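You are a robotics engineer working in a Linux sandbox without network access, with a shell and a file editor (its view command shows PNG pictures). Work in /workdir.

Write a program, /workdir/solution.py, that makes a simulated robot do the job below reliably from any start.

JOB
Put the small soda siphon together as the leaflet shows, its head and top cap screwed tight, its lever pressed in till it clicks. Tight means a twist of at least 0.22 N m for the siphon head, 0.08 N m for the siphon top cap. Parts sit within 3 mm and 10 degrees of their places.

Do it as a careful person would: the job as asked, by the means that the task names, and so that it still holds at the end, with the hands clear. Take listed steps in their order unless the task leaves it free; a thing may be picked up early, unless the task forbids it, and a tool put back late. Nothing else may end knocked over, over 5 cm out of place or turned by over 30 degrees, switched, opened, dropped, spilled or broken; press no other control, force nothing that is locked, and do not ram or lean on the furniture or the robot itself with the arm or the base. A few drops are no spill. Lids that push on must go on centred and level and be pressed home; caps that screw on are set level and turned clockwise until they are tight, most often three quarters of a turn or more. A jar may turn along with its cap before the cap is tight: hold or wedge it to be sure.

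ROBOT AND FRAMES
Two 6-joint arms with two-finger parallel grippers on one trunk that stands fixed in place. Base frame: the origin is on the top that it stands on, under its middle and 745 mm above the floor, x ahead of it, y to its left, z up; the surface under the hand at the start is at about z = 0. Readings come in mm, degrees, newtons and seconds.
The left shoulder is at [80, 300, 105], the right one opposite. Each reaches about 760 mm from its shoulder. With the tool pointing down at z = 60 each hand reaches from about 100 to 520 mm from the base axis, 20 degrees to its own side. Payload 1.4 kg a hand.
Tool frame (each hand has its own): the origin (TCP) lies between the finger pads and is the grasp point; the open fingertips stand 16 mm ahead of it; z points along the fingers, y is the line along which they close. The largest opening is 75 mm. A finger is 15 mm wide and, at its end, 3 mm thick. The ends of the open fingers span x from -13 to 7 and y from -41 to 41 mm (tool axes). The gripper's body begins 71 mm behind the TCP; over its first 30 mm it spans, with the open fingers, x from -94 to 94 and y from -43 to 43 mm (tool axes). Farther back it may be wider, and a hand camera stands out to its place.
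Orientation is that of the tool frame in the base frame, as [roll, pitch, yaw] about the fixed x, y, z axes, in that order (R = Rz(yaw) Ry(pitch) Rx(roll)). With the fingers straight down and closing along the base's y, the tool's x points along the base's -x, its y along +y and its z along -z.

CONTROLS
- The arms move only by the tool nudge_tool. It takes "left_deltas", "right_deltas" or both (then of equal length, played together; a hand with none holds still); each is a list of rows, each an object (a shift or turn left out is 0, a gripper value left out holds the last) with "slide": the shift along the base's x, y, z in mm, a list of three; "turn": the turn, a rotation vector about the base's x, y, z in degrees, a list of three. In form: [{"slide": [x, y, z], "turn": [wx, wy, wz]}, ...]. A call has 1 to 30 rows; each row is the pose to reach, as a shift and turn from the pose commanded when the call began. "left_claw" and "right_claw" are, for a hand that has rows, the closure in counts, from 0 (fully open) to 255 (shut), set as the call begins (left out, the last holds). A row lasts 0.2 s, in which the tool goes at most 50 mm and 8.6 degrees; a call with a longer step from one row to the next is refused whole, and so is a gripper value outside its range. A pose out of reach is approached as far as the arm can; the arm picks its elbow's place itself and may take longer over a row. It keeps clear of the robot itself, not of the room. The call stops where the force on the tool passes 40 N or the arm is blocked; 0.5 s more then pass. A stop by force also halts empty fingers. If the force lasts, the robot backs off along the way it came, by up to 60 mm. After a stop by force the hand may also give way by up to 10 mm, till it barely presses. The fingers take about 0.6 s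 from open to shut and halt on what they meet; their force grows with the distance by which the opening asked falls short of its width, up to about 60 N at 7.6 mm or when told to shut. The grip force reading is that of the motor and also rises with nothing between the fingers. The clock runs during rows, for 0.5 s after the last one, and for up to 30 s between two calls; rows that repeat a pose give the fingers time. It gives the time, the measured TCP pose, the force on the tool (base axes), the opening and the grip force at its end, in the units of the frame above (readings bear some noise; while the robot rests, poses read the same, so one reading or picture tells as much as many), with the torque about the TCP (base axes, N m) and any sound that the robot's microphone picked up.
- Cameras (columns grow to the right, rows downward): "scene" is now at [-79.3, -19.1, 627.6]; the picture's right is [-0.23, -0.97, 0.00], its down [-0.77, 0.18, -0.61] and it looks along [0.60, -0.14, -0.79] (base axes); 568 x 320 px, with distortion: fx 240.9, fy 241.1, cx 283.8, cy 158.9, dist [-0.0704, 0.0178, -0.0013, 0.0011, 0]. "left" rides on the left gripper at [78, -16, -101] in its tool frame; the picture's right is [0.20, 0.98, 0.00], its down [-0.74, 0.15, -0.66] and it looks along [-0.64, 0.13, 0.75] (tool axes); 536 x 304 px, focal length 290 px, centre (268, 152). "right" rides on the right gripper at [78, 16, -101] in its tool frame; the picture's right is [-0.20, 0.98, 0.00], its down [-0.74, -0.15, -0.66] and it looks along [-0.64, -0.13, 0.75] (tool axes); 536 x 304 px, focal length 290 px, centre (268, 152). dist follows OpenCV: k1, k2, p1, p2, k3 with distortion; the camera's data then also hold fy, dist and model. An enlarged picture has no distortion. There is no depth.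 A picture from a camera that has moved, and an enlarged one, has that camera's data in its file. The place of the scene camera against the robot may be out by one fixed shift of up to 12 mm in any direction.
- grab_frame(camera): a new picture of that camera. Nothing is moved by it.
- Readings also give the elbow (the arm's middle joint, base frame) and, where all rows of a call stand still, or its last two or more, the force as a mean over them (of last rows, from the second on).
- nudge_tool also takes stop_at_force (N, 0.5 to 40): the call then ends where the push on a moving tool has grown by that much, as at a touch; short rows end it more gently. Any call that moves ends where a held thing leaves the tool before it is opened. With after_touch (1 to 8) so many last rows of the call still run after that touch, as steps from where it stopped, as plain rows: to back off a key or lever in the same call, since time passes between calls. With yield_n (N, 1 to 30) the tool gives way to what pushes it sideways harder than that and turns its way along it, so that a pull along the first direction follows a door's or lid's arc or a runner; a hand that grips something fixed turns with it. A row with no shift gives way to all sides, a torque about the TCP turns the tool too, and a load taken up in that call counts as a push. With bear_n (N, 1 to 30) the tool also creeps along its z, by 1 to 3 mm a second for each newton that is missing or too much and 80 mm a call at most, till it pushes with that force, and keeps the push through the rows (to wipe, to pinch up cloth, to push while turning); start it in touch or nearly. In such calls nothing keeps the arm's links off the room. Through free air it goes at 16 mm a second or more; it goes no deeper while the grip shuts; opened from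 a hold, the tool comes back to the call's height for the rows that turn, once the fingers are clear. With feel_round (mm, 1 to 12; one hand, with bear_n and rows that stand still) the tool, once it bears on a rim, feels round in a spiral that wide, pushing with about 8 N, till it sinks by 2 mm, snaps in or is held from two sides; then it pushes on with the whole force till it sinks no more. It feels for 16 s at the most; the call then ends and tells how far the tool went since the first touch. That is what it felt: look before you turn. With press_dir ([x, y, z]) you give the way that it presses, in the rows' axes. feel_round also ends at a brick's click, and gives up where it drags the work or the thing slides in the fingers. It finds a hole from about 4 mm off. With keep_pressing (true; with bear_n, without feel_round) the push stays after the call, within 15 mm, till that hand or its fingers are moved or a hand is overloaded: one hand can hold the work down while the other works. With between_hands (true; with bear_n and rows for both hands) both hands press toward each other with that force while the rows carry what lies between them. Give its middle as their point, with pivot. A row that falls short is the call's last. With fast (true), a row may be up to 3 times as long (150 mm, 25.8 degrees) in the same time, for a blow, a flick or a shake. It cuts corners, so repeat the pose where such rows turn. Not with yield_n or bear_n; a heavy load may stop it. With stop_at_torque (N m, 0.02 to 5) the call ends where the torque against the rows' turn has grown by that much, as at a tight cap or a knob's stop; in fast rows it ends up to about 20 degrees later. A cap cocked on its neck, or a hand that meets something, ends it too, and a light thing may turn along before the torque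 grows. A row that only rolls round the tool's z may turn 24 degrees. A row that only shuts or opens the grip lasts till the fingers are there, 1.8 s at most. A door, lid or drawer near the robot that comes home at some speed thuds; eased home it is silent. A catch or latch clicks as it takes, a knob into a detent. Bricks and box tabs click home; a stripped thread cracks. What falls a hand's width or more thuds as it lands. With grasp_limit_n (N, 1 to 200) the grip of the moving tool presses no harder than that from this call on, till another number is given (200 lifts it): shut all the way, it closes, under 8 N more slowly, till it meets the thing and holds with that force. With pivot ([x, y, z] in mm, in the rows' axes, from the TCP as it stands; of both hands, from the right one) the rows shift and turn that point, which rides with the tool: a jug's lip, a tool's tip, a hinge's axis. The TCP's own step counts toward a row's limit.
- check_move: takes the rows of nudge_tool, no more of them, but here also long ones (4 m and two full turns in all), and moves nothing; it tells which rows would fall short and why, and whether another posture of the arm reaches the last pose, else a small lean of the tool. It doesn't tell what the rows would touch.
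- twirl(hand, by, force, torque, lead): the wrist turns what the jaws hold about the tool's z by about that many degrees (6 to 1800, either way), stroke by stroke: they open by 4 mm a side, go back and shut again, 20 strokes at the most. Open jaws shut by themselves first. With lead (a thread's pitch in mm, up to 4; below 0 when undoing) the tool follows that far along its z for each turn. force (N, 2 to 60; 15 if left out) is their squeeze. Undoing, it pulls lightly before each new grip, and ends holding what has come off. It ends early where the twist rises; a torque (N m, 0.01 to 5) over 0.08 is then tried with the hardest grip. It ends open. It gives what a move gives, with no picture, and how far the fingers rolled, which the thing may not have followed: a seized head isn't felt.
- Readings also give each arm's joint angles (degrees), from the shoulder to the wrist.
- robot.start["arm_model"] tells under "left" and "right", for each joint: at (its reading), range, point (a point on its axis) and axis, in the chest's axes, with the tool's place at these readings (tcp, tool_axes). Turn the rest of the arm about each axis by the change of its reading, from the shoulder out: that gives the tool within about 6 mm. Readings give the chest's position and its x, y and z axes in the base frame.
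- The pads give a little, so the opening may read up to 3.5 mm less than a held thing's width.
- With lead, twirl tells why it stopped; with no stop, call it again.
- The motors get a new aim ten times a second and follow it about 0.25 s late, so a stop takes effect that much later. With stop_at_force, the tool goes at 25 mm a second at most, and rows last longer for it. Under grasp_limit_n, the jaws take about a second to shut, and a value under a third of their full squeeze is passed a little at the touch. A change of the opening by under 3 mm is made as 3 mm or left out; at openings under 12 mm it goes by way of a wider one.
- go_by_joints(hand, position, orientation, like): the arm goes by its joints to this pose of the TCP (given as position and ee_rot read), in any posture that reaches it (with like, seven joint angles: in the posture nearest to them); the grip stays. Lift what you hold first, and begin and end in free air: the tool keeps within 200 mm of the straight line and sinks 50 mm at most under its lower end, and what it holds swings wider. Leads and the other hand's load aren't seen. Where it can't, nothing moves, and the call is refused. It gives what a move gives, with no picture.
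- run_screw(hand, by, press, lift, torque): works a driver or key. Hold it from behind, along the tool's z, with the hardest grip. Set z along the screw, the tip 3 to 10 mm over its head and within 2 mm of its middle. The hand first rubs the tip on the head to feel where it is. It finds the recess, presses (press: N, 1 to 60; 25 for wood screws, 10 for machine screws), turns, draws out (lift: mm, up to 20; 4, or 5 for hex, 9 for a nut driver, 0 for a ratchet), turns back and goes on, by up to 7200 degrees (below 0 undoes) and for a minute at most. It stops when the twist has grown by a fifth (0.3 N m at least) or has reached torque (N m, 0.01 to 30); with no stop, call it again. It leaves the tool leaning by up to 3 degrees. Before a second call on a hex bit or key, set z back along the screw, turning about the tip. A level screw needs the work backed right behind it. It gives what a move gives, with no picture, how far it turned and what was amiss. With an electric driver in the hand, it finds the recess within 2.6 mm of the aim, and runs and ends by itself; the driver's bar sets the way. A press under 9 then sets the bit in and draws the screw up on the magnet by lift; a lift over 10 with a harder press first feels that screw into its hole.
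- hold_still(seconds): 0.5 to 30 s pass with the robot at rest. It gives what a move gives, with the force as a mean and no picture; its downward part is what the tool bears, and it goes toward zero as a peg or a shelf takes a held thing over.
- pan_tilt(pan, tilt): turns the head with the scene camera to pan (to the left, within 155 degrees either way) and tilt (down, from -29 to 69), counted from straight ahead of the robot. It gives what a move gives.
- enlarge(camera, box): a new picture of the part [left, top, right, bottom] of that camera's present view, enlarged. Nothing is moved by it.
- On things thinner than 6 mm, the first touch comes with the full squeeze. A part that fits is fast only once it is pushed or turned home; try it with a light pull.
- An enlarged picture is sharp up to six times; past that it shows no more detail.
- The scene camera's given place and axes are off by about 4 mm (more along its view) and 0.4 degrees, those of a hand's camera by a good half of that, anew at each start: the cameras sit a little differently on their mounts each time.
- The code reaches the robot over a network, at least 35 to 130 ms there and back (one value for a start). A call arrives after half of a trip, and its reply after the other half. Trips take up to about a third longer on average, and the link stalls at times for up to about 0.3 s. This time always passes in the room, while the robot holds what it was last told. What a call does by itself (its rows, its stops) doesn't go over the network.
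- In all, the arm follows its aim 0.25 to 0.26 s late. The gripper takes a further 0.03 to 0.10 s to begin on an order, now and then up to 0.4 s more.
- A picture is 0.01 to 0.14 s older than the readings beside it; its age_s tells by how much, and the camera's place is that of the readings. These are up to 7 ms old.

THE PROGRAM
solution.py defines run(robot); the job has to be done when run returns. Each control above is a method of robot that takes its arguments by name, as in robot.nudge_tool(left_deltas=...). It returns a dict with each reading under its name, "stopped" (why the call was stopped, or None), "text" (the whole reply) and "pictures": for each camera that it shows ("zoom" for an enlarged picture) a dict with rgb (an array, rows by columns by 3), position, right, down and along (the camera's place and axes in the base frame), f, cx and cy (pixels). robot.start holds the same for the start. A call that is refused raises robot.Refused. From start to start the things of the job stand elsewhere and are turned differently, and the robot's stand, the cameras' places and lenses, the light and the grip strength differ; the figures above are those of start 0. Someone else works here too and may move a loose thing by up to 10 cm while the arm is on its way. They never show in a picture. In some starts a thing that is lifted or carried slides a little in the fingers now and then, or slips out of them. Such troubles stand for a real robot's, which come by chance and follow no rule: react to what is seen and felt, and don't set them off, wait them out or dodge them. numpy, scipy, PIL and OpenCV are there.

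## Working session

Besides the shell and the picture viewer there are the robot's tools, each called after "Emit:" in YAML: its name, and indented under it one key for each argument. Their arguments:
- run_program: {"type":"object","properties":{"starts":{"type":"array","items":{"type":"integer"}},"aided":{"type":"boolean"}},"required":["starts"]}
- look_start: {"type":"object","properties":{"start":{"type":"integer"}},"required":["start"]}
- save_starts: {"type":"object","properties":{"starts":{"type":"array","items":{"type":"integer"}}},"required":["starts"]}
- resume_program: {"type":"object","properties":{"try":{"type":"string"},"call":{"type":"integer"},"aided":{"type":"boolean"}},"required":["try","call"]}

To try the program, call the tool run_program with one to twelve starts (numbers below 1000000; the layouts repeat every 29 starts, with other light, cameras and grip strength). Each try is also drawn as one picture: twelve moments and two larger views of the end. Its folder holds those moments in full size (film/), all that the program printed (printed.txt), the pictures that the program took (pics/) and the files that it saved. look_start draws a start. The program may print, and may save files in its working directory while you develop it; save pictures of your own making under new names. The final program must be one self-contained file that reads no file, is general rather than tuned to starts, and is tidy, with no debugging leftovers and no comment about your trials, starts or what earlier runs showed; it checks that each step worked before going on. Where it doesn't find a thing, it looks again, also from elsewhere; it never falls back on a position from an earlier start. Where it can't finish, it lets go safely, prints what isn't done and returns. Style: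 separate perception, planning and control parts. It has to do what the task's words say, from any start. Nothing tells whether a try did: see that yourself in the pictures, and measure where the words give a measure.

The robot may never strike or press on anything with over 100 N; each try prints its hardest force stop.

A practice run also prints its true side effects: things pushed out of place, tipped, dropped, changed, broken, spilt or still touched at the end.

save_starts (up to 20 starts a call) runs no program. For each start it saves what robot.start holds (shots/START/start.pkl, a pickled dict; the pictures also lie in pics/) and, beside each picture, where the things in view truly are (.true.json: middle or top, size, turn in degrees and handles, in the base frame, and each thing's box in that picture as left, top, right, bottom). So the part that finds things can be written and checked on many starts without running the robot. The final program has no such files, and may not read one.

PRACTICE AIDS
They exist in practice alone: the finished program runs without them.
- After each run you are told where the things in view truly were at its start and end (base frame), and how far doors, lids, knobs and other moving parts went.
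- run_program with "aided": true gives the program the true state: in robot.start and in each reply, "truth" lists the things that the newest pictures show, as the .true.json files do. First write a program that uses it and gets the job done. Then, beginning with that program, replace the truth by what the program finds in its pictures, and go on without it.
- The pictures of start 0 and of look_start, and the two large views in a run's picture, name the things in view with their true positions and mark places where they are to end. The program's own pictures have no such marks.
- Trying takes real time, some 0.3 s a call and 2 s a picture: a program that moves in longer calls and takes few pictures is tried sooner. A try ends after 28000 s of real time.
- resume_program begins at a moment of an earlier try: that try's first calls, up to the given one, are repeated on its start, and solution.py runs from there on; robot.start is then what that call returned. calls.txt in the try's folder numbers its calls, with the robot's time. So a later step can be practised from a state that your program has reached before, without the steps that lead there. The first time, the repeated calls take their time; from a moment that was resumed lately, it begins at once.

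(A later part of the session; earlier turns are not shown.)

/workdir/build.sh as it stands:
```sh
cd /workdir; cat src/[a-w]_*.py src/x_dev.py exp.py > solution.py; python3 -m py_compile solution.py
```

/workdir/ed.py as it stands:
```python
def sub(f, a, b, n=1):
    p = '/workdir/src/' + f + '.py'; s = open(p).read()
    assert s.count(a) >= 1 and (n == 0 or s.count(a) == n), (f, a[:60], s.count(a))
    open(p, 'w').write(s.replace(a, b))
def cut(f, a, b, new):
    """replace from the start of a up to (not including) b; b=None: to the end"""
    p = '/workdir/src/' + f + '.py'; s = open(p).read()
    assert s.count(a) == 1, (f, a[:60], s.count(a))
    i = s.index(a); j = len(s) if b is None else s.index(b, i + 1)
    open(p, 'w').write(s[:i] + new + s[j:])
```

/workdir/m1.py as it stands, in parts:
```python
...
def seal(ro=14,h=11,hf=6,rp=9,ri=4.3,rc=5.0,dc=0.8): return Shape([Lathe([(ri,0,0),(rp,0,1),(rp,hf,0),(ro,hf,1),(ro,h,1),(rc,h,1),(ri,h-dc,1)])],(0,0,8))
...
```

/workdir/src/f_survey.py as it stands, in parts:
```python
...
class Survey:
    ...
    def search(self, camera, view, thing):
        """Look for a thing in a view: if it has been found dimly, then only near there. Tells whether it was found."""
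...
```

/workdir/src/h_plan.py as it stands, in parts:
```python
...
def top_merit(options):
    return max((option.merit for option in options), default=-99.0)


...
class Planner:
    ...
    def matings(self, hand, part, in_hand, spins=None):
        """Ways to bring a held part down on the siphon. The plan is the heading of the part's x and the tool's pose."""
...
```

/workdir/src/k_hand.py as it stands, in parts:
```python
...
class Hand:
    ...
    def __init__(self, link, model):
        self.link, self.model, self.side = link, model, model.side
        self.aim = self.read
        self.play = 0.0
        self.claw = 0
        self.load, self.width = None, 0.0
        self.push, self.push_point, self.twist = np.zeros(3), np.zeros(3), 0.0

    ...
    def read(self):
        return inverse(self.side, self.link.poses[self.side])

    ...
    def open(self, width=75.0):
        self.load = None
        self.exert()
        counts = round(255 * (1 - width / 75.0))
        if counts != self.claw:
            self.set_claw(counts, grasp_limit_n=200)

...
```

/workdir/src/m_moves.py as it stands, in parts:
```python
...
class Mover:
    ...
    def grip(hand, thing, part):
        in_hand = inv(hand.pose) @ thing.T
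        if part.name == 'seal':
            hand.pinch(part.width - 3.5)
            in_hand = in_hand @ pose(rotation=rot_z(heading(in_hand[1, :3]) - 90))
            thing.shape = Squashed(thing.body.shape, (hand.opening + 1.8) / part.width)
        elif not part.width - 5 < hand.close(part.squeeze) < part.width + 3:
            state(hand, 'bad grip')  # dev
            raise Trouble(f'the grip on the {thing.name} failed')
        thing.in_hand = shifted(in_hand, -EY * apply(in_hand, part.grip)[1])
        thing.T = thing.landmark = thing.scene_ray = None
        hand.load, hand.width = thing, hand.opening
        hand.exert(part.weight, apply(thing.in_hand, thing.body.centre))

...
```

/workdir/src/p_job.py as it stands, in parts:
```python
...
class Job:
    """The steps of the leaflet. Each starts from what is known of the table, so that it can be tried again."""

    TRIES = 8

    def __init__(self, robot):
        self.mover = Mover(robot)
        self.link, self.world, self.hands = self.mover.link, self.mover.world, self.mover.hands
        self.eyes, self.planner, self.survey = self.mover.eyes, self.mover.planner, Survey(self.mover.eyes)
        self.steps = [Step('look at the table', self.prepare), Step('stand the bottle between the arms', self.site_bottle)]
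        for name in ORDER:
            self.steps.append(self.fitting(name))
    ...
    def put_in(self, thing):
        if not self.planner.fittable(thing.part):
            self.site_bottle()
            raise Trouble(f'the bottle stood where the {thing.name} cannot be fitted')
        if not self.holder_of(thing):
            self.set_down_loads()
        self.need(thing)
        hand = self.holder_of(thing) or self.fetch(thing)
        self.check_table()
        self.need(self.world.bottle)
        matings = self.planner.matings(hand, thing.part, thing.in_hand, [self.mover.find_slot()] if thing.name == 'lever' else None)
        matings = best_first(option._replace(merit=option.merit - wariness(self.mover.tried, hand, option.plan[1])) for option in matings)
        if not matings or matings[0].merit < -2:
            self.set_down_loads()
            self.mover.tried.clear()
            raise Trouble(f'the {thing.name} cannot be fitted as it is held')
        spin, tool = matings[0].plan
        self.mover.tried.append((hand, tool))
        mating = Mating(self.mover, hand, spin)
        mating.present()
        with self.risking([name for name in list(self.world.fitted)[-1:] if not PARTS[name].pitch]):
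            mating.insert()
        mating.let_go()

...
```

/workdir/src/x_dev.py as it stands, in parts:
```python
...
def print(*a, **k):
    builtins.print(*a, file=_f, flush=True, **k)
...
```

View /workdir/tmp/a.png

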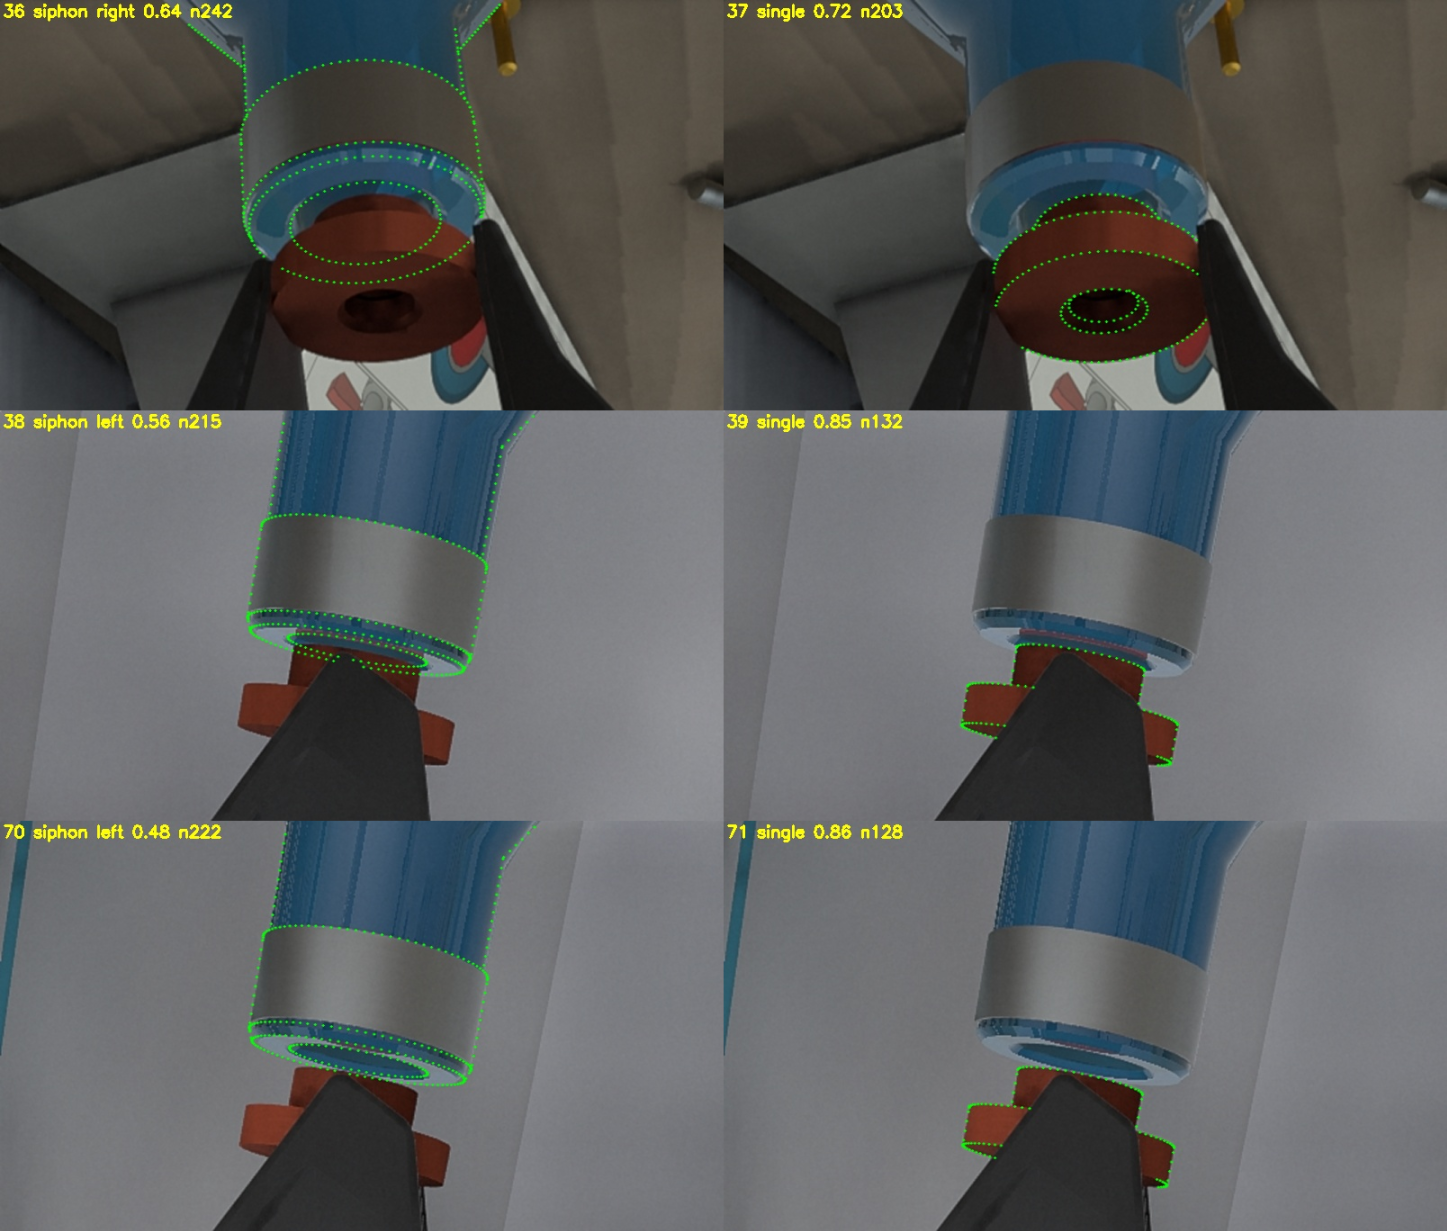

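```bash
cd /workdir && awk '/STEP 7/,/STEP 9/' runs/080_start91/out.txt | cut -c1-200 | grep -v "examine\|gone \[\]" | head -150
```

```text
===== STEP 7 put the lever in place: call 485 clock 629.8 real 584 cpu 64
lever merits [-99. -99. -99. -99. -99. -99. -99. -99. -99. -99. -99. -99. -99. -99. -99. -99.  13.  16.  16.  16.  16.  16.  16.  16.  16.  11.  40.  43.  44.  44.  45.  45.  44.  43.  42. -99.]
  # 122 sight bottle 0.70 n260 [303.85   1.84  -1.  ] axis [0.16 0.02]
  # 123 sight bottle 0.65 n198 [306.88  -1.33  -0.94] axis [0.04 0.14]
stroke head h 172.5 turn 95 [] w 24.2 [305.92   0.56]
  # 124 sight bottle 0.66 n232 [307.24  -2.54  -0.41] axis [0.21 0.47]
stroke head h 172.5 turn 95 [] w 24.7 [307.93  -1.6 ]
  # 125 sight bottle 0.65 n234 [310.32  -5.79  -0.1 ] axis [0.08 0.27]
stroke head h 172.5 turn 95 [] w 25.0 [310.61  -4.96]
  # 126 sight bottle 0.69 n231 [315.32  -4.05  -0.36] axis [0.02 0.2 ]
stroke head h 172.5 turn 16 [] w 24.6 [315.33  -4.08]
  # 127 sight bottle 0.67 n231 [317.65  -4.21  -0.01] axis [0.12 0.15]
  # 128 siphon right 0.69 n267 [318.07  -4.33   0.04] axis [0.05 0.14]
  # 129 siphon scene 0.81 n285 [318.94  -3.14  -1.65] axis [-0.27  0.09]
   spin [(-43.4, 28, 0.63, 0.35), (-7.9, -12, 0.19, 0.45), (101.7, -8, 0.21, 0.34), (84.8, -9, 0.2, 0.54)]
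  # 130 sight lever 0.74 n165 [ 290.78 -189.28    2.94] axis [0.4  0.75]
approach lever left 3 merit 45 lean 36 [-66.45  36.09  85.05  27.83 -12.28 -15.78]
  # 131 sight lever 0.66 n204 [ 291.78 -186.28    2.92] axis [0.67 0.31]
  # 132 sight lever 0.60 n261 [ 293.42 -186.32   -1.07] axis [ 0.5  -0.19]
at grasp t725.9 left p [ 266.87 -159.76   17.77] lag [ 0.42  0.87 -1.91] E [-0.42  0.32  0.65  0.03] F [-0.4  1.3 -1.4] M [-0.04  0.01 -0.02] w 35.0 0.0 None {}
lifted t729.1 left p [ 266.51 -159.46   39.75] lag [ 0.13  1.84 -5.33] E [-0.51  0.54  1.55  0.02] F [-0.3  0.5 -0.9] M [-0.06  0.02 -0.02] w 12.7 49.6 None {}
  # 133 inspect lever 0.59 n182 [ 289.88 -186.01   19.43] axis [ 0.35 -0.84]
   in hand change [0.04 0.27 0.26] [ 1.54 -0.25  1.4 ]
  # 134 inspect lever 0.62 n184 [315.78  -8.13 256.23] axis [-0.13 -0.12]
   in hand change [-0.25  0.05  0.04] [ 0.33 -0.02 -0.38]
  # 135 sight bottle 0.78 n215 [318.69  -5.91  -2.33] axis [0.05 0.27]
  # 136 sight bottle 0.75 n111 [316.83  -3.45  -0.87] axis [0.43 0.16]
  hover 0 [ -1.49  -1.37 249.98]
  # 137 siphon left 0.70 n154 [319.78  -4.81  -1.68] axis [ 0.03 -0.  ]
  # 138 single 0.59 n136 [317.2   -5.19 250.9 ] axis [ 0.33 -0.64]
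  # 139 siphon right 0.71 n196 [317.31  -3.68  -0.47] axis [0.25 0.16]
  # 140 single 0.67 n170 [316.41  -5.04 251.2 ] axis [-0.13  0.2 ]
   compare [-0.12  0.14  1.14] [-0.67 -0.05  0.09] [0.58 0.68]
  foot [ -1.62  -1.23 251.12] bias [-0.16  0.2   0.88]
  hover 0 [  0.22  -0.6  245.06]
  # 141 siphon left 0.68 n147 [320.21  -5.18  -1.74] axis [0.03 0.08]
  # 142 single 0.60 n149 [318.26  -4.31 244.96] axis [ 0.54 -0.26]
  # 143 siphon right 0.72 n212 [317.47  -3.72  -0.44] axis [0.2  0.15]
  # 144 single 0.72 n179 [318.03  -4.33 245.06] axis [0.43 0.15]
   compare [-0.45 -0.03 -0.01] [-0.09 -0.01 -0.1 ] [0.56 0.72]
  foot [ -0.23  -0.64 245.05] bias [-0.58  0.22  0.84]
  hover 2 [  0.25   0.46 246.32]
descend 238 foot [ -0.17   1.13 237.67] t755.5 left p [293.19  21.72 256.45] lag [ 0.17  0.05 -1.4 ] E [-0.09  0.06  0.51 -0.02] F [ 2.5 -2.5  2.6] M [0.   0.04 0.  ] w 12.7 49.8 None {}
descend 235.5 foot [  0.18   0.61 235.86] t756.5 left p [293.58  21.23 254.65] lag [ 0.48 -0.49 -0.68] E [ 0.04 -0.07  0.35 -0.01] F [ 1.2 -1.2  1.3] M [0.01 0.04 0.  ] w 12.7 49.8 None {}
  hover 1 [  0.05   0.23 234.75]
  # 145 siphon left 0.74 n120 [320.47  -4.28  -1.49] axis [ 0.03 -0.13]
  # 146 single 0.51 n159 [317.49  -2.71 234.65] axis [ 0.07 -0.65]
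  # 147 siphon right 0.72 n249 [317.51  -4.43  -0.57] axis [0.22 0.19]
  # 148 single 0.79 n185 [317.77  -4.3  234.51] axis [0.31 0.38]
   compare [ 0.12 -0.27 -0.39] [-0.22  0.3   0.07] [0.44 0.79]
  foot [  0.17  -0.04 234.36] bias [-0.44 -0.05  0.49]
  hover 0 [ -0.55  -0.24 234.82]
descend 226.5 foot [ -0.43  -0.35 226.53] t767.7 left p [292.89  20.47 245.84] lag [-0.73 -0.8  -0.86] E [ 0.28 -0.02  0.31 -0.04] F [ 1.9 -2.5  3.7] M [ 0.07  0.04 -0.01] w 12.7 50.0 None {}
descend 222.0 foot [ -0.35  -0.45 222.44] t768.9 left p [292.97  20.37 241.74] lag [-0.12 -0.39 -0.44] E [ 0.33 -0.11  0.21 -0.03] F [ 2.1 -1.7  1.9] M [ 0.01 -0.01  0.  ] w 12.7 50.0 None {}
press 6 foot [ -0.57   0.67 219.26] t770.8 left p [292.77  21.48 238.63] lag [-0.54  0.39  0.58] E [ 0.38 -0.5  -6.38  0.01] F [ 0.9 -1.3  7.8] M [-0.02 -0.02 -0.01] w 12.7 50.2 None {}
press 9 foot [ -0.34   1.07 218.95] t772.2 left p [292.91  21.87 238.19] lag [-0.56  0.74  0.03] E [ 0.06 -0.3  -9.3   0.01] F [ 1.8 -1.1  9.4] M [ 0.02 -0.05 -0.02] w 12.7 49.6 None {}
press 12 foot [ -0.34   1.36 218.25] t773.5 left p [292.89  22.14 237.49] lag [-0.81  0.78 -0.65] E [ -0.16  -0.17 -12.16   0.01] F [-0.1  2.3  8.8] M [-0.13 -0.25 -0.03] w 12.7 49.9 None {}
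press 15 foot [ -0.99   2.04 216.88] t774.9 left p [292.32  22.71 236.37] lag [-0.84  1.12 -1.25] E [ -0.14  -0.16 -15.01  -0.  ] F [-1.8  0.6 13.3] M [-0.25 -0.34 -0.02] w 12.7 50.0 None {}
press 18 foot [ -1.84   2.82 213.83] t776.3 left p [291.7   23.32 233.81] lag [-0.65  0.53 -2.62] E [ -0.26  -0.07 -17.46   0.02] F [-0.6  1.4 13.5] M [-0.36 -0.39  0.  ] w 12.7 50.4 None {}
press 21 foot [ -1.38   2.49 210.61] t777.6 left p [292.15  22.87 230.7 ] lag [ 0.03 -0.84 -5.28] E [ -0.98   0.51 -19.38   0.01] F [-0.2  1.5 15.2] M [-0.43 -0.37 -0.09] w 12.7 50.4 None {}
press 24 foot [ -2.28   3.27 206.76] t779.0 left p [291.44  23.48 227.27] lag [ 0.99 -1.42 -7.31] E [ -1.39   0.93 -21.47   0.  ] F [ 0.3 -0.1 19.2] M [-0.4  -0.36  0.01] w 12.7 49.7 None {}
press 27 foot [ -2.97   3.18 204.9 ] t780.3 left p [290.95  23.34 225.71] lag [ 2.18 -2.61 -7.66] E [ -1.53   1.16 -24.11   0.02] F [ 1.4  0.6 20.8] M [-0.44 -0.46  0.02] w 12.7 49.8 None {}
press 30 foot [ -3.1    3.47 204.2 ] t781.7 left p [290.8   23.6  225.02] lag [ 2.65 -2.83 -7.92] E [ -1.79   1.42 -26.98   0.  ] F [ 1.6 -0.7 24.9] M [-0.5  -0.5   0.02] w 12.7 50.0 None {}
Trouble: the lever does not click
  # 149 inspect lever 0.50 n186 [321.53  -6.92 263.65] axis [-5.93  4.09]
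   in hand change [-1.14 -6.53  0.48] [-2.42  0.1   1.26]
  # 150 siphon left 0.67 n362 [320.    -5.01  -1.71] axis [ 0.03 -0.1 ]
  # 151 seated plunger 0.29 n31 [318.21  -3.43 199.14] axis [0.03 0.16]
  # 152 siphon right 0.72 n348 [317.84  -3.86  -0.07] axis [0.15 0.12]
  # 153 seated plunger 0.59 n23 [318.29  -3.48 204.97] axis [ 0.11 -0.06]
seated plunger (array([ 0.07, -0.03, -0.03]), array([ 0.11, -0.06]))
===== STEP 7 put the lever in place: call 609 clock 793.5 real 730 cpu 84
  # 154 siphon right 0.75 n353 [317.95  -3.99  -0.13] axis [0.14 0.13]
  # 155 siphon scene 0.84 n286 [318.53  -3.85  -0.66] axis [-0.25  0.08]
   spin [(-44.1, 49, 0.64, 0.31), (-7.9, -4, 0.27, 0.38), (-65.2, -23, 0.15, 0.4), (83.0, -8, 0.22, 0.3)]
  # 156 inspect lever 0.58 n205 [ 216.84 -168.56   30.82] axis [1.37 4.98]
   in hand change [ 0.66 -5.08  0.14] [ 1.32  0.14 -0.43]
put down t812.7 left p [ 220.84 -137.4    20.92] lag [ 0.59 -0.21  3.93] E [ 0.05 -0.31 -1.39  0.05] F [ 1.8 -2.7  1.4] M [ 0.03  0.1  -0.07] w 12.7 50.2 None {}
  # 157 sight lever 0.76 n184 [ 217.26 -171.69   -0.69] axis [0.13 0.15]
Trouble: the lever cannot be fitted as it is held
lever merits [ 45.  44.  44.  43.  40.  42.  43.  43.  44.  44.  44.  43.  43.  41.  37. -99. -99. -99. -99. -99. -99. -99. -99. -99. -99. -99. -99. -99. -99. -99. -99. -99.  37.  41.  44.  44.]
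  # 158 sight lever 0.65 n223 [ 216.16 -174.24   -1.46] axis [-0.46  0.58]
approach lever left 3 merit 45 lean 36 [-62.94  29.32  94.71  29.75  19.95  30.54]
  # 159 sight lever 0.73 n209 [ 215.29 -171.16    0.58] axis [0.3  0.41]
  # 160 sight lever 0.65 n266 [ 213.29 -171.46   -0.13] axis [ 0.15 -0.09]
at grasp t836.5 left p [ 222.61 -137.22   18.81] lag [-0.46 -1.35 -1.79] E [ 0.06  0.21  0.89 -0.01] F [ 0.1  1.6 -0.4] M [-0.03 -0.02 -0.03] w 35.8 0.0 None {}
lifted t839.9 left p [ 221.28 -136.5    40.16] lag [-0.74  0.86 -3.62] E [ 0.04  0.58  1.17 -0.  ] F [ 1.5 -2.  -2.1] M [-0.08 -0.02 -0.01] w 12.7 49.8 None {}
  # 161 inspect lever 0.59 n183 [ 214.96 -170.31   21.53] axis [ 0.04 -0.8 ]
   in hand change [-0.48  0.6  -0.26] [ 0.43 -0.15 -1.06]
  # 162 inspect lever 0.60 n186 [316.06  -6.26 257.28] axis [-0.28 -0.61]
   in hand change [-0.38  0.06  0.48] [ 0.16 -0.12 -0.17]
  # 163 sight bottle 0.77 n223 [320.13  -3.58  -1.56] axis [ 0.06 -0.19]
  # 164 sight bottle 0.79 n116 [316.69  -5.69   0.06] axis [-0.05  0.49]
  hover 0 [ -0.67  -1.24 249.66]
  # 165 siphon left 0.69 n159 [319.73  -4.05  -1.07] axis [0.07 0.05]
  # 166 single 0.60 n137 [316.97  -4.36 250.03] axis [-0.32 -0.27]
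  # 167 siphon right 0.71 n202 [317.34  -4.53  -0.23] axis [0.04 0.38]
  # 168 single 0.71 n157 [316.66  -4.05 250.14] axis [-0.48  0.32]
   compare [-0.67 -0.07  0.49] [-0.53 -0.37 -0.03] [0.6 0.7]
  foot [ -1.34  -1.3  250.15] bias [-0.71  0.02  0.15]
  hover 1 [  0.25  -0.92 246.32]
  # 169 siphon left 0.71 n152 [319.03  -4.08  -1.24] axis [ 0.15 -0.02]
  # 170 single 0.60 n143 [318.42  -3.31 246.58] axis [ 0.46 -0.66]
  # 171 siphon right 0.71 n215 [317.09  -4.44  -0.18] axis [0.1  0.33]
  # 172 single 0.73 n164 [317.96  -3.85 246.52] axis [ 0.3 -0. ]
   compare [0.37 0.2  0.13] [-0.15  0.08 -0.1 ] [0.56 0.72]
  foot [  0.61  -0.72 246.45] bias [-0.29  0.28  0.26]
  hover 1 [  0.54  -0.24 246.36]
descend 238 foot [  0.63   0.1  238.8 ] t865.7 left p [294.46  21.19 256.71] lag [ 0.18 -1.5  -0.08] E [ 0.29 -0.19  0.23  0.  ] F [ 1.9 -2.1  3.9] M [ 0.06  0.04 -0.01] w 12.7 49.9 None {}
descend 235.5 foot [  0.35   0.08 235.22] t867.4 left p [294.2   21.22 253.07] lag [ 0.31 -1.13 -0.22] E [ 0.22 -0.05  0.25  0.  ] F [ 1.7 -2.4  3.2] M [0.05 0.09 0.03] w 12.7 49.1 None {}
  hover 0 [  1.07  -0.09 234.51]
  # 173 siphon left 0.70 n126 [319.7   -3.32  -1.24] axis [ 0.12 -0.18]
  # 174 single 0.52 n153 [318.12  -2.52 234.55] axis [ 0.31 -0.96]
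  # 175 siphon right 0.72 n256 [316.63  -3.98  -0.62] axis [0.18 0.25]
  # 176 single 0.79 n169 [318.89  -2.99 234.34] axis [0.64 0.44]
   compare [-0.3  -0.28 -0.11] [-0.24  0.36 -0.07] [0.44 0.78]
  foot [  0.77  -0.37 234.4 ] bias [-0.52  0.06  0.2 ]
  hover 2 [ -0.06   0.   235.52]
descend 226.5 foot [  1.14  -0.81 231.66] t882.1 left p [294.85  20.75 248.86] lag [ 0.75 -0.99  6.25] E [ 0.86 -0.51 -1.93 -0.01] F [-4.1  4.6 -5.3] M [-0.18 -0.04  0.  ] w 12.7 49.7 None {}
  hover 0 [  0.5   -0.02 233.82]
descend 226.5 foot [  0.68  -0.14 231.83] t886.9 left p [294.25  21.39 248.84] lag [-0.13 -0.81  6.05] E [ 0.63 -0.46 -2.03 -0.04] F [-0.9  0.2  1.8] M [ 0.01  0.02 -0.03] w 12.7 50.4 None {}
  hover 0 [ -0.04  -0.1  235.09]
descend 226.5 foot [  0.12   0.64 226.42] t890.7 left p [294.01  21.79 244.41] lag [-0.56 -0.3  -0.7 ] E [ 0.21 -0.18  0.22 -0.04] F [-0.6  1.  -1.8] M [-0.02  0.   -0.04] w 12.7 49.9 None {}
descend 222.0 foot [  0.07   0.04 222.13] t891.9 left p [293.99  21.22 240.11] lag [-0.63 -0.92 -0.47] E [ 0.25 -0.21  0.18 -0.04] F [ 0.3 -0.8  2. ] M [ 0.06  0.02 -0.03] w 12.7 50.2 None {}
press 6 foot [ -0.47   0.93 219.15] t893.9 left p [293.46  22.12 237.14] lag [-1.14 -0.04  0.61] E [ 0.4  -0.45 -6.44 -0.02] F [ 0.9 -1.3  7.8] M [ 0.03 -0.05 -0.01] w 12.7 50.2 None {}
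press 9 foot [ -0.76   0.91 218.74] t895.2 left p [293.17  22.16 236.67] lag [-1.56 -0.06  0.09] E [ 0.12 -0.34 -9.39  0.01] F [-1.1  1.9  6.3] M [-0.09 -0.18 -0.05] w 12.7 49.8 None {}
press 12 foot [ -0.6    0.88 218.34] t896.6 left p [293.35  22.18 236.2 ] lag [-1.11  0.38 -0.48] E [ -0.18  -0.2  -12.23   0.03] F [-0.2  0.3 12. ] M [-0.09 -0.2  -0.01] w 12.7 49.7 None {}
press 15 foot [ -0.98   1.78 217.17] t897.9 left p [293.    22.93 235.27] lag [-1.44  0.47 -0.9 ] E [ -0.12  -0.26 -15.17   0.02] F [-1.3  0.5 12.7] M [-0.2  -0.27 -0.03] w 12.7 50.1 None {}
  SOUND 696 snap
press 18 foot [ -1.37   2.8  215.89] t899.3 left p [292.57  23.87 234.05] lag [-2.    0.97 -1.87] E [ -0.34  -0.08 -18.     0.01] F [-0.8  0.5 15.7] M [-0.24 -0.34 -0.03] w 12.7 49.4 None {'heard': 's
  # 177 siphon left 0.63 n328 [318.29  -3.71  -1.06] axis [ 0.13 -0.24]
  # 178 seated lever 0.57 n126 [317.73  -2.8  218.55] axis [ 0.4  -0.93]
seated lever (array([-0.21, -0.06,  0.55]), array([ 0.4 , -0.93]))
===== STEP 8 put the spring in place: call 702 clock 908.2 real 845 cpu 103
  # 179 sight spring 0.64 n292 [ 489.43 -189.74   -0.37] axis [-2.32 -1.17]
approach spring right 33 merit 46 lean 36 [ 13.71  19.69 112.07  11.39  -2.56  -5.12]
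  # 180 sight spring 0.62 n356 [ 488.79 -189.08    0.73] axis [ 0.7  -0.68]
  # 181 sight spring 0.65 n365 [ 488.66 -189.2     0.63] axis [ 1.19 -0.89]
at grasp t921.2 right p [ 484.01 -190.55   22.3 ] lag [1.81 0.44 2.59] E [ 0.54 -0.03 -0.88 -0.05] F [1.  0.1 1.4] M [0.03 0.01 0.05] w 34.6 0.0 None {}
lifted t925.9 right p [ 481.31 -191.01   43.17] lag [-1.32  0.56 -2.89] E [-0.16 -0.07  0.9   0.  ] F [ 1.5 -0.1 -2.3] M [-0.02 -0.04  0.03] w 11.8 17.9 None {}
  # 182 inspect spring 0.63 n334 [ 490.43 -189.65   21.77] axis [-0.68 -1.14]
   in hand change [-0.24 -2.75  0.39] [-3.65 -0.54  2.04]
  # 183 inspect spring 0.63 n352 [318.18  -3.03 259.63] axis [0.63 2.23]
   in hand change [ 0.9   2.31 -0.63] [ 1.13  0.52 -1.99]
  # 184 sight bottle 0.79 n210 [317.92  -4.25  -0.21] axis [-0.   0.4]
  # 185 sight bottle 0.56 n128 [318.34  -2.3   -0.68] axis [ 0.28 -0.15]
  hover 0 [ -0.03   1.14 250.72]
  # 186 siphon right 0.78 n311 [317.99  -2.8    0.12] axis [-0.02  0.15]
  # 187 single 0.64 n280 [318.72  -1.39 250.61] axis [-0.27  0.28]
  # 188 siphon left 0.51 n204 [315.53   1.51  -0.01] axis [ 0.34 -0.44]
```

```bash
cd /workdir && awk '/STEP 9/,/STEP 11/' runs/080_start91/out.txt | cut -c1-200 | grep -v "examine\|gone \[\]" | head -90
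```

```text
===== STEP 9 put the cap in place: call 751 clock 969.9 real 888 cpu 114
  # 196 sight cap 0.89 n179 [ 344.41 -317.4    -1.01] axis [ 0.23 -0.13]
approach cap right 34 merit 46 lean 38 [  0.48 -13.74 145.76  12.57   8.37   7.65]
  # 197 sight cap 0.73 n204 [ 344.45 -316.94    0.02] axis [0.05 0.05]
  # 198 sight cap 0.72 n228 [ 344.63 -316.97   -0.15] axis [-0.03 -0.32]
at grasp t981.2 right p [ 339.36 -315.34   25.24] lag [0.14 0.47 2.76] E [ 2.28 -0.54 -3.59  0.01] F [-1.9 -0.5 -0.4] M [ 0.02 -0.01  0.01] w 50.0 0.0 None {}
lifted t985.5 right p [ 339.75 -315.12   48.97] lag [-0.47 -0.03 -0.43] E [ 0.32 -0.02 -0.05  0.  ] F [-0.3 -0.2 -1.6] M [ 0.   -0.05 -0.03] w 32.8 19.6 None {}
  # 199 inspect cap 0.73 n195 [ 343.15 -316.93   25.  ] axis [0.06 0.26]
   in hand change [ 0.13 -0.34 -0.08] [ 0.21 -0.17 -1.79]
  # 200 inspect cap 0.79 n193 [318.44  -0.81 255.06] axis [-1.32 -1.47]
   in hand change [ 0.2  -1.91 -0.13] [2.57 0.12 2.58]
  # 201 sight bottle 0.79 n112 [318.74  -3.27  -0.05] axis [-0.04  0.19]
  # 202 sight bottle 0.48 n124 [318.3   -3.27  -0.42] axis [ 0.04 -0.44]
  hover 0 [  1.45   2.04 249.06]
  # 203 siphon right 0.84 n216 [317.67  -2.79  -0.07] axis [0.09 0.04]
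  # 204 single 0.89 n127 [319.08  -2.24 248.84] axis [0.69 0.77]
  # 205 siphon left 0.44 n192 [315.48   0.08   0.58] axis [-0.16 -0.28]
  # 206 single 0.71 n81 [318.43  -2.53 248.82] axis [0.34 0.87]
   compare [-0.44 -1.24  0.17] [-0.18 -0.1   0.02] [0.86 0.29]
  # 207 siphon scene 0.79 n231 [317.52  -4.04  -0.39] axis [-0.2   0.18]
  # 208 single 0.80 n61 [318.98  -2.77 248.98] axis [0.19 1.13]
   compare [-0.36 -1.17  0.08] [-0.26 -0.02  0.02] [0.86 0.78]
  foot [  1.09   0.87 249.14] bias [-0.37 -1.07  0.08]
  hover 2 [ -0.64  -0.72 247.1 ]
  # 209 siphon right 0.83 n228 [318.23  -3.03   0.03] axis [0.04 0.07]
  # 210 single 0.86 n119 [317.07  -3.69 246.63] axis [0.17 0.07]
  # 211 siphon left 0.42 n197 [315.42  -0.03   0.45] axis [ 0.08 -0.4 ]
  # 212 single 0.88 n87 [318.61  -6.43 246.47] axis [0.13 0.06]
   compare [-0.32  0.13 -0.22] [-0.3   0.09 -0.01] [0.83 0.6 ]
  foot [ -0.96  -0.6  246.88] bias [-0.66 -0.84 -0.14]
  hover 1 [  0.06   0.14 246.05]
descend 238 foot [ -0.51  -0.44 237.98] t1017.9 right p [315.72  -5.77 265.77] lag [0.8  0.36 0.32] E [ 0.09  0.61  0.11 -0.07] F [2.  2.1 2.1] M [-0.04  0.02  0.01] w 32.3 17.8 None {}
descend 235.5 foot [ -0.53  -0.62 235.89] t1018.6 right p [315.7   -5.95 263.67] lag [ 0.92  0.07 -0.33] E [-0.05  0.46  0.25 -0.06] F [1.8 2.1 2.9] M [-0.06  0.    0.03] w 32.3 17.1 None {}
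  hover 0 [  0.21   0.3  236.  ]
  # 213 siphon right 0.81 n182 [317.59  -2.54  -0.11] axis [0.11 0.05]
  # 214 single 0.86 n135 [318.53  -3.28 235.98] axis [-0.24 -0.59]
  # 215 siphon left 0.56 n214 [318.86  -4.54  -0.66] axis [ 0.14 -0.22]
  # 216 single 0.83 n115 [316.86  -2.66 236.52] axis [-0.24 -0.56]
   compare [ 0.23 -0.29  0.28] [ 0.36 -0.04  0.01] [0.86 0.75]
  foot [  0.44   0.01 236.29] bias [-0.44 -1.26  0.14]
  hover 3 [  0.5    0.05 235.03]
descend 228.5 foot [  0.09  -0.1  229.12] t1033.7 right p [316.32  -4.77 256.68] lag [0.66 0.65 0.77] E [0.55 0.66 0.01 0.01] F [4.4 2.4 7.4] M [-0.08  0.09  0.  ] w 32.3 17.1 None {}
  # 217 siphon left 0.39 n124 [312.91   0.86  -2.5 ] axis [ 0.08 -0.24]
  # 218 seated cap 0.41 n166 [317.71  -3.7  232.44] axis [-0.51 -0.03]
seated cap (array([-0.03, -0.16,  3.94]), array([-0.51, -0.03]))
Trouble: the cap sits too high
  # 219 siphon left 0.40 n114 [318.57  -5.    -0.36] axis [-0.02 -0.01]
  # 220 seated cap 0.75 n161 [317.79  -3.81 229.08] axis [-0.17  0.18]
seated cap (array([ 0.05, -0.27,  0.58]), array([-0.17,  0.18]))
===== STEP 10 screw the cap tight: call 814 clock 1041.1 real 935 cpu 126
  # 221 sight bottle 0.82 n337 [318.28  -0.86  -2.63] axis [ 0.01 -0.45]
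holding t1053.7 left p [318.03   3.49 104.89] lag [-0.64 -0.4   0.1 ] E [ 0.17  0.39 -0.04 -0.04] F [-0.8  0.6 -0.6] M [-0.01 -0.06 -0.02] w 65.2 39.4 None {}
  # 222 sight bottle 0.78 n171 [318.24  -2.85  -0.7 ] axis [-0.02  0.03]
stroke cap h 229.1 turn 85 [ 0.05  0.04  0.04  0.08  0.09  0.07  0.15  0.06  0.09  0.06  0.17  0.04  0.05  0.09  0.09 -0.02] w 32.8 [316.67  -2.62]
stroke cap h 228.7 turn 85 [ 0.06  0.07  0.11  0.01  0.08  0.08  0.11  0.05  0.1   0.06  0.19  0.04  0.03  0.09  0.06 -0.05] w 32.5 [316.78  -2.52]
stroke cap h 228.4 turn 84 [ 0.09  0.11  0.18 -0.03  0.09  0.15  0.16 -0.03  0.09  0.03  0.21  0.03  0.11  0.11  0.17  0.05] w 32.8 [316.58  -2.64]
stroke cap h 228.0 turn 85 [0.09 0.08 0.13 0.06 0.11 0.14 0.15 0.03 0.06 0.05 0.07 0.06 0.06 0.06 0.09 0.03] w 33.0 [316.58  -2.64]
stroke cap h 227.7 turn 85 [ 0.05  0.07  0.13 -0.05  0.11  0.12  0.17  0.03  0.05  0.05  0.06  0.04  0.05  0.13  0.06 -0.03] w 33.2 [316.58  -2.64]
stroke cap h 227.3 turn 85 [ 0.09  0.08  0.12  0.07  0.08  0.15  0.1  -0.02  0.1   0.13  0.11  0.05  0.04  0.07  0.08 -0.02] w 33.0 [316.57  -2.62]
stroke cap h 227.0 turn 84 [ 0.08  0.03  0.16  0.06  0.06  0.08  0.11 -0.01  0.06  0.09  0.11 -0.01  0.09  0.11  0.15  0.02] w 32.4 [316.48  -2.64]
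stroke cap h 226.6 turn 85 [ 0.06  0.1   0.06  0.02  0.02  0.08 -0.   -0.03  0.07  0.07  0.09  0.06  0.01  0.06  0.   -0.02] w 32.4 [316.61  -2.66]
stroke cap h 226.3 turn 85 [ 0.05  0.12  0.01  0.03  0.08  0.1   0.06  0.08  0.11  0.13  0.14  0.07  0.05  0.12  0.04 -0.02] w 32.8 [316.51  -2.66]
stroke cap h 225.9 turn 85 [ 0.01  0.06  0.02 -0.06 -0.   -0.01 -0.   -0.    0.11  0.09  0.13  0.1   0.06  0.08  0.09  0.01] w 33.0 [316.52  -2.67]
stroke cap h 225.5 turn 85 [ 0.07  0.    0.13  0.07  0.02  0.07  0.03 -0.03  0.04  0.05  0.06 -0.    0.11  0.17  0.06  0.1 ] w 33.2 [316.48  -2.64]
stroke cap h 225.2 turn 85 [0.08 0.13 0.08 0.03 0.05 0.09 0.05 0.02 0.07 0.1  0.08 0.03 0.08 0.13 0.08 0.03] w 33.0 [316.41  -2.66]
stroke cap h 224.8 turn 83 [ 0.07  0.09  0.11  0.02  0.08  0.14  0.11 -0.02  0.13  0.14  0.19  0.06  0.34  0.35  0.39  0.27] w 33.1 [316.42  -2.66]
stroke cap h 224.5 turn 42 [0.18 0.14 0.26 0.15 0.38 0.47 0.4  0.27] w 32.8 [315.77  -2.42]
stroke cap h 224.3 turn 42 [0.19 0.21 0.24 0.11 0.39 0.42 0.42 0.34] w 32.8 [315.59  -2.33]
  # 223 siphon left 0.78 n141 [317.51  -1.85  -2.61] axis [-0.24  0.15]
  # 224 seated cap 0.91 n134 [315.24  -2.35 224.31] axis [-0.24 -0.42]
screwed [315.24  -2.35 224.31] 74.448596337821
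===== STEP 11 take the hands clear: call 995 clock 1308.5 real 1166 cpu 129
```

```bash
cd /workdir && cat > tmp/st.py <<'EOF'
import glob,re,numpy as np
np.set_printoptions(precision=1,suppress=True,linewidth=220)
clicks=[]; seals=[]
for f in sorted(glob.glob('runs/0[678]*/out.txt')):
    L=open(f).read().split('\n')
    for i,l in enumerate(L):
        if 'SOUND' in l and 'snap' in l and L[i+1].startswith('press'):
            m=re.match(r'press (\d+) foot \[([^\]]*)\]',L[i+1]); clicks.append((int(m.group(1)),float(m.group(2).split()[2])))
        if 'does not click' in l and l.startswith('Trouble'): print(f)
    t='\n'.join(L)
    m=re.search(r'inspect seal[^\n]*\n   in hand change \[[^\]]*\] \[([^\]]*)\]',t)
    d=re.findall(r'descend 181.5 foot \[([^\]]*)\]',t)
    if m and d:
        v=np.array(m.group(1).split(),float); seals.append((-(v[0]*0.44+v[2]*0.9), float(d[-1].split()[2]), len(d)))
c=np.array(clicks); print(len(c)); print(np.unique(c[:,0],return_counts=True)); print(np.sort(c[:,1]))
s=np.array(sorted(seals)); print(s.T)
EOF
python3 tmp/st.py
```

```text
runs/080_start91/out.txt
71
(array([15., 18., 21.]), array([14, 56,  1]))
[208.5 209.6 211.1 211.3 211.7 211.9 212.2 212.2 212.3 212.3 212.3 212.5 212.6 212.7 212.8 212.8 213.  213.1 213.3 213.3 213.4 213.4 213.5 213.6 213.6 213.6 213.7 213.7 213.8 213.9 214.  214.1 214.2 214.2 214.2 214.2
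 214.2 214.3 214.3 214.4 214.4 214.5 214.5 214.6 214.6 214.6 214.6 214.7 214.7 214.7 214.9 214.9 214.9 214.9 214.9 215.  215.  215.  215.1 215.1 215.2 215.2 215.3 215.6 215.8 215.8 215.8 215.8 215.8 215.9 216.4]
[[ -5.7  -4.   -4.   -3.8  -3.7  -3.3  -3.3  -2.6  -2.4  -2.4  -2.3  -2.3  -2.2  -2.1  -2.1  -2.   -1.8  -1.6  -1.6  -1.6  -1.6  -1.5  -1.5  -1.5  -1.5  -1.4  -1.4  -1.4  -1.3  -1.2  -1.2  -1.2  -1.1  -1.1  -1.1  -1.
   -0.8  -0.8  -0.7  -0.6  -0.6  -0.6  -0.5  -0.5  -0.4  -0.4  -0.4  -0.3  -0.3  -0.3  -0.3  -0.3  -0.2  -0.2  -0.2  -0.1   0.    0.1   0.1   0.2   0.4   0.5   0.5   0.6   0.8   0.9   1.2   1.3   1.4   1.5   1.8   2.1]
 [180.6 180.7 180.3 181.8 181.  181.6 181.3 181.2 180.4 181.4 180.7 181.2 181.1 182.5 181.2 181.2 181.8 181.1 181.7 181.4 181.2 181.6 181.7 181.4 182.4 182.2 181.5 181.2 180.9 182.  181.9 181.2 181.  180.2 181.7 180.9
  181.5 181.2 180.7 181.9 181.4 182.1 182.2 181.6 181.9 181.5 182.3 181.1 181.4 181.3 181.2 183.1 182.2 182.2 181.5 181.4 181.3 183.4 181.  181.6 183.5 180.6 181.9 181.2 180.7 181.4 182.9 181.9 183.3 182.2 183.  184.8]
 [  1.    1.    1.    1.    1.    1.    1.    1.    1.    1.    1.    1.    1.    1.    1.    1.    1.    1.    1.    1.    1.    1.    1.    1.    1.    1.    1.    1.    1.    1.    1.    1.    1.    1.    1.    1.
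    1.    1.    1.    1.    1.    1.    1.    1.    1.    1.    1.    1.    1.    1.    1.    1.    1.    1.    1.    1.    1.    2.    1.    1.    3.    1.    1.    1.    1.    1.    1.    1.    1.    1.    1.  144. ]]
```

```bash
cd /workdir && cat > e1.py <<'EOF'
from ed import *
sub('k_hand', """        self.load, self.width = None, 0.0
""", """        self.load, self.width, self.attempts = None, 0.0, 0
""")
sub('m_moves', """        hand.load, hand.width = thing, hand.opening
""", """        hand.load, hand.width, hand.attempts = thing, hand.opening, 0
""")
sub('p_job', """        if not matings or matings[0].merit < -2:
""", """        if top_merit(matings) < -2 or hand.attempts == 2:
""")
sub('p_job', """        self.mover.tried.append((hand, tool))
        mating""", """        self.mover.tried.append((hand, tool))
        hand.attempts += 1
        mating""")
sub('p_job', "TRIES = 8", "TRIES = 12")
EOF
python3 e1.py; sh build.sh; grep -n "Trouble" -B12 runs/080_start95/out.txt | cut -c1-170 | head -60
```

```text
220-  # 103 sight bottle 0.67 n230 [294.45  92.96   0.11] axis [0.16 0.62]
221-stroke head h 172.5 turn 90 [] w 25.2 [297.86  96.23]
222-  # 104 sight bottle 0.64 n237 [295.61  94.33   0.5 ] axis [0.06 0.27]
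223-stroke head h 172.5 turn 90 [] w 25.2 [296.78  95.41]
224-  # 105 sight bottle 0.69 n235 [294.07  92.35   0.19] axis [0.05 0.05]
225-stroke head h 172.5 turn 90 [] w 25.2 [294.61  92.56]
226-  # 106 sight bottle 0.65 n239 [291.44  90.84  -0.29] axis [0.25 0.02]
227-  # 107 siphon left 0.72 n274 [291.31  91.1   -0.1 ] axis [0.28 0.03]
228-   spin [(-41.2, 39, 0.74, 0.21), (57.6, -10, 0.19, 0.35), (-117.9, -3, 0.23, 0.77), (-13.6, 3, 0.36, 0.33)]
229-  # 108 sight lever 0.69 n196 [308.64 200.1   -1.1 ] axis [-0.61  0.23]
230-approach lever left 3 merit 45 lean 36 [ -6.16 -16.67 147.14  25.82  26.22  44.68]
231-  # 109 sight lever 0.08 n210 [317.12 209.24   1.69] axis [ 0.8  -0.42]
232:Trouble: the lever is not where it was
--
235-  # 110 examine lever m0.60 0.60 n113 [238.88 201.15   6.6 ] axis [-5.87  2.84]
236-  # examine coloured 1.00 bare 0.96
237-  # 111 examine lever m0.49 0.49 n142 [240.16 201.33  -0.3 ] axis [0.19 0.04]
238-  # examine coloured 1.00 bare 0.96
239-  # 112 examine lever m0.48 0.48 n143 [240.14 201.32  -0.44] axis [ 0.4 -0.1]
240-  # 113 sight lever 0.70 n144 [240.71 200.65  -1.5 ] axis [-0.38  0.84]
241-  # 114 sight lever 0.59 n244 [241.7 202.5   0.7] axis [-1.36 -0.5 ]
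242-approach lever right 30 merit 88 lean 24 [72.46 50.41 56.9  49.38  2.04  5.3 ]
243-  # 115 sight lever 0.54 n280 [239.36 201.82  -0.18] axis [-0.36 -0.57]
244-  # 116 sight lever 0.51 n296 [237.8  201.79   0.78] axis [-0.16 -0.15]
245-at grasp t682.5 right p [213.02 209.39  18.81] lag [-1.53  0.69  0.5 ] E [ 0.11  0.12 -0.16  0.01] F [ 3.9 13.8  2.7] M [-0.05  0.17  0.01] w 74.8 0.1 None {}
246-bad grip t684.9 right p [213.6  208.98  18.3 ] lag [-0.33  0.09  0.  ] E [ 0.07  0.15 -0.05  0.01] F [-2.3 -8.3  0. ] M [0.05 0.03 0.05] w 66.3 16.8 None {}
247:Trouble: the grip on the lever failed
```

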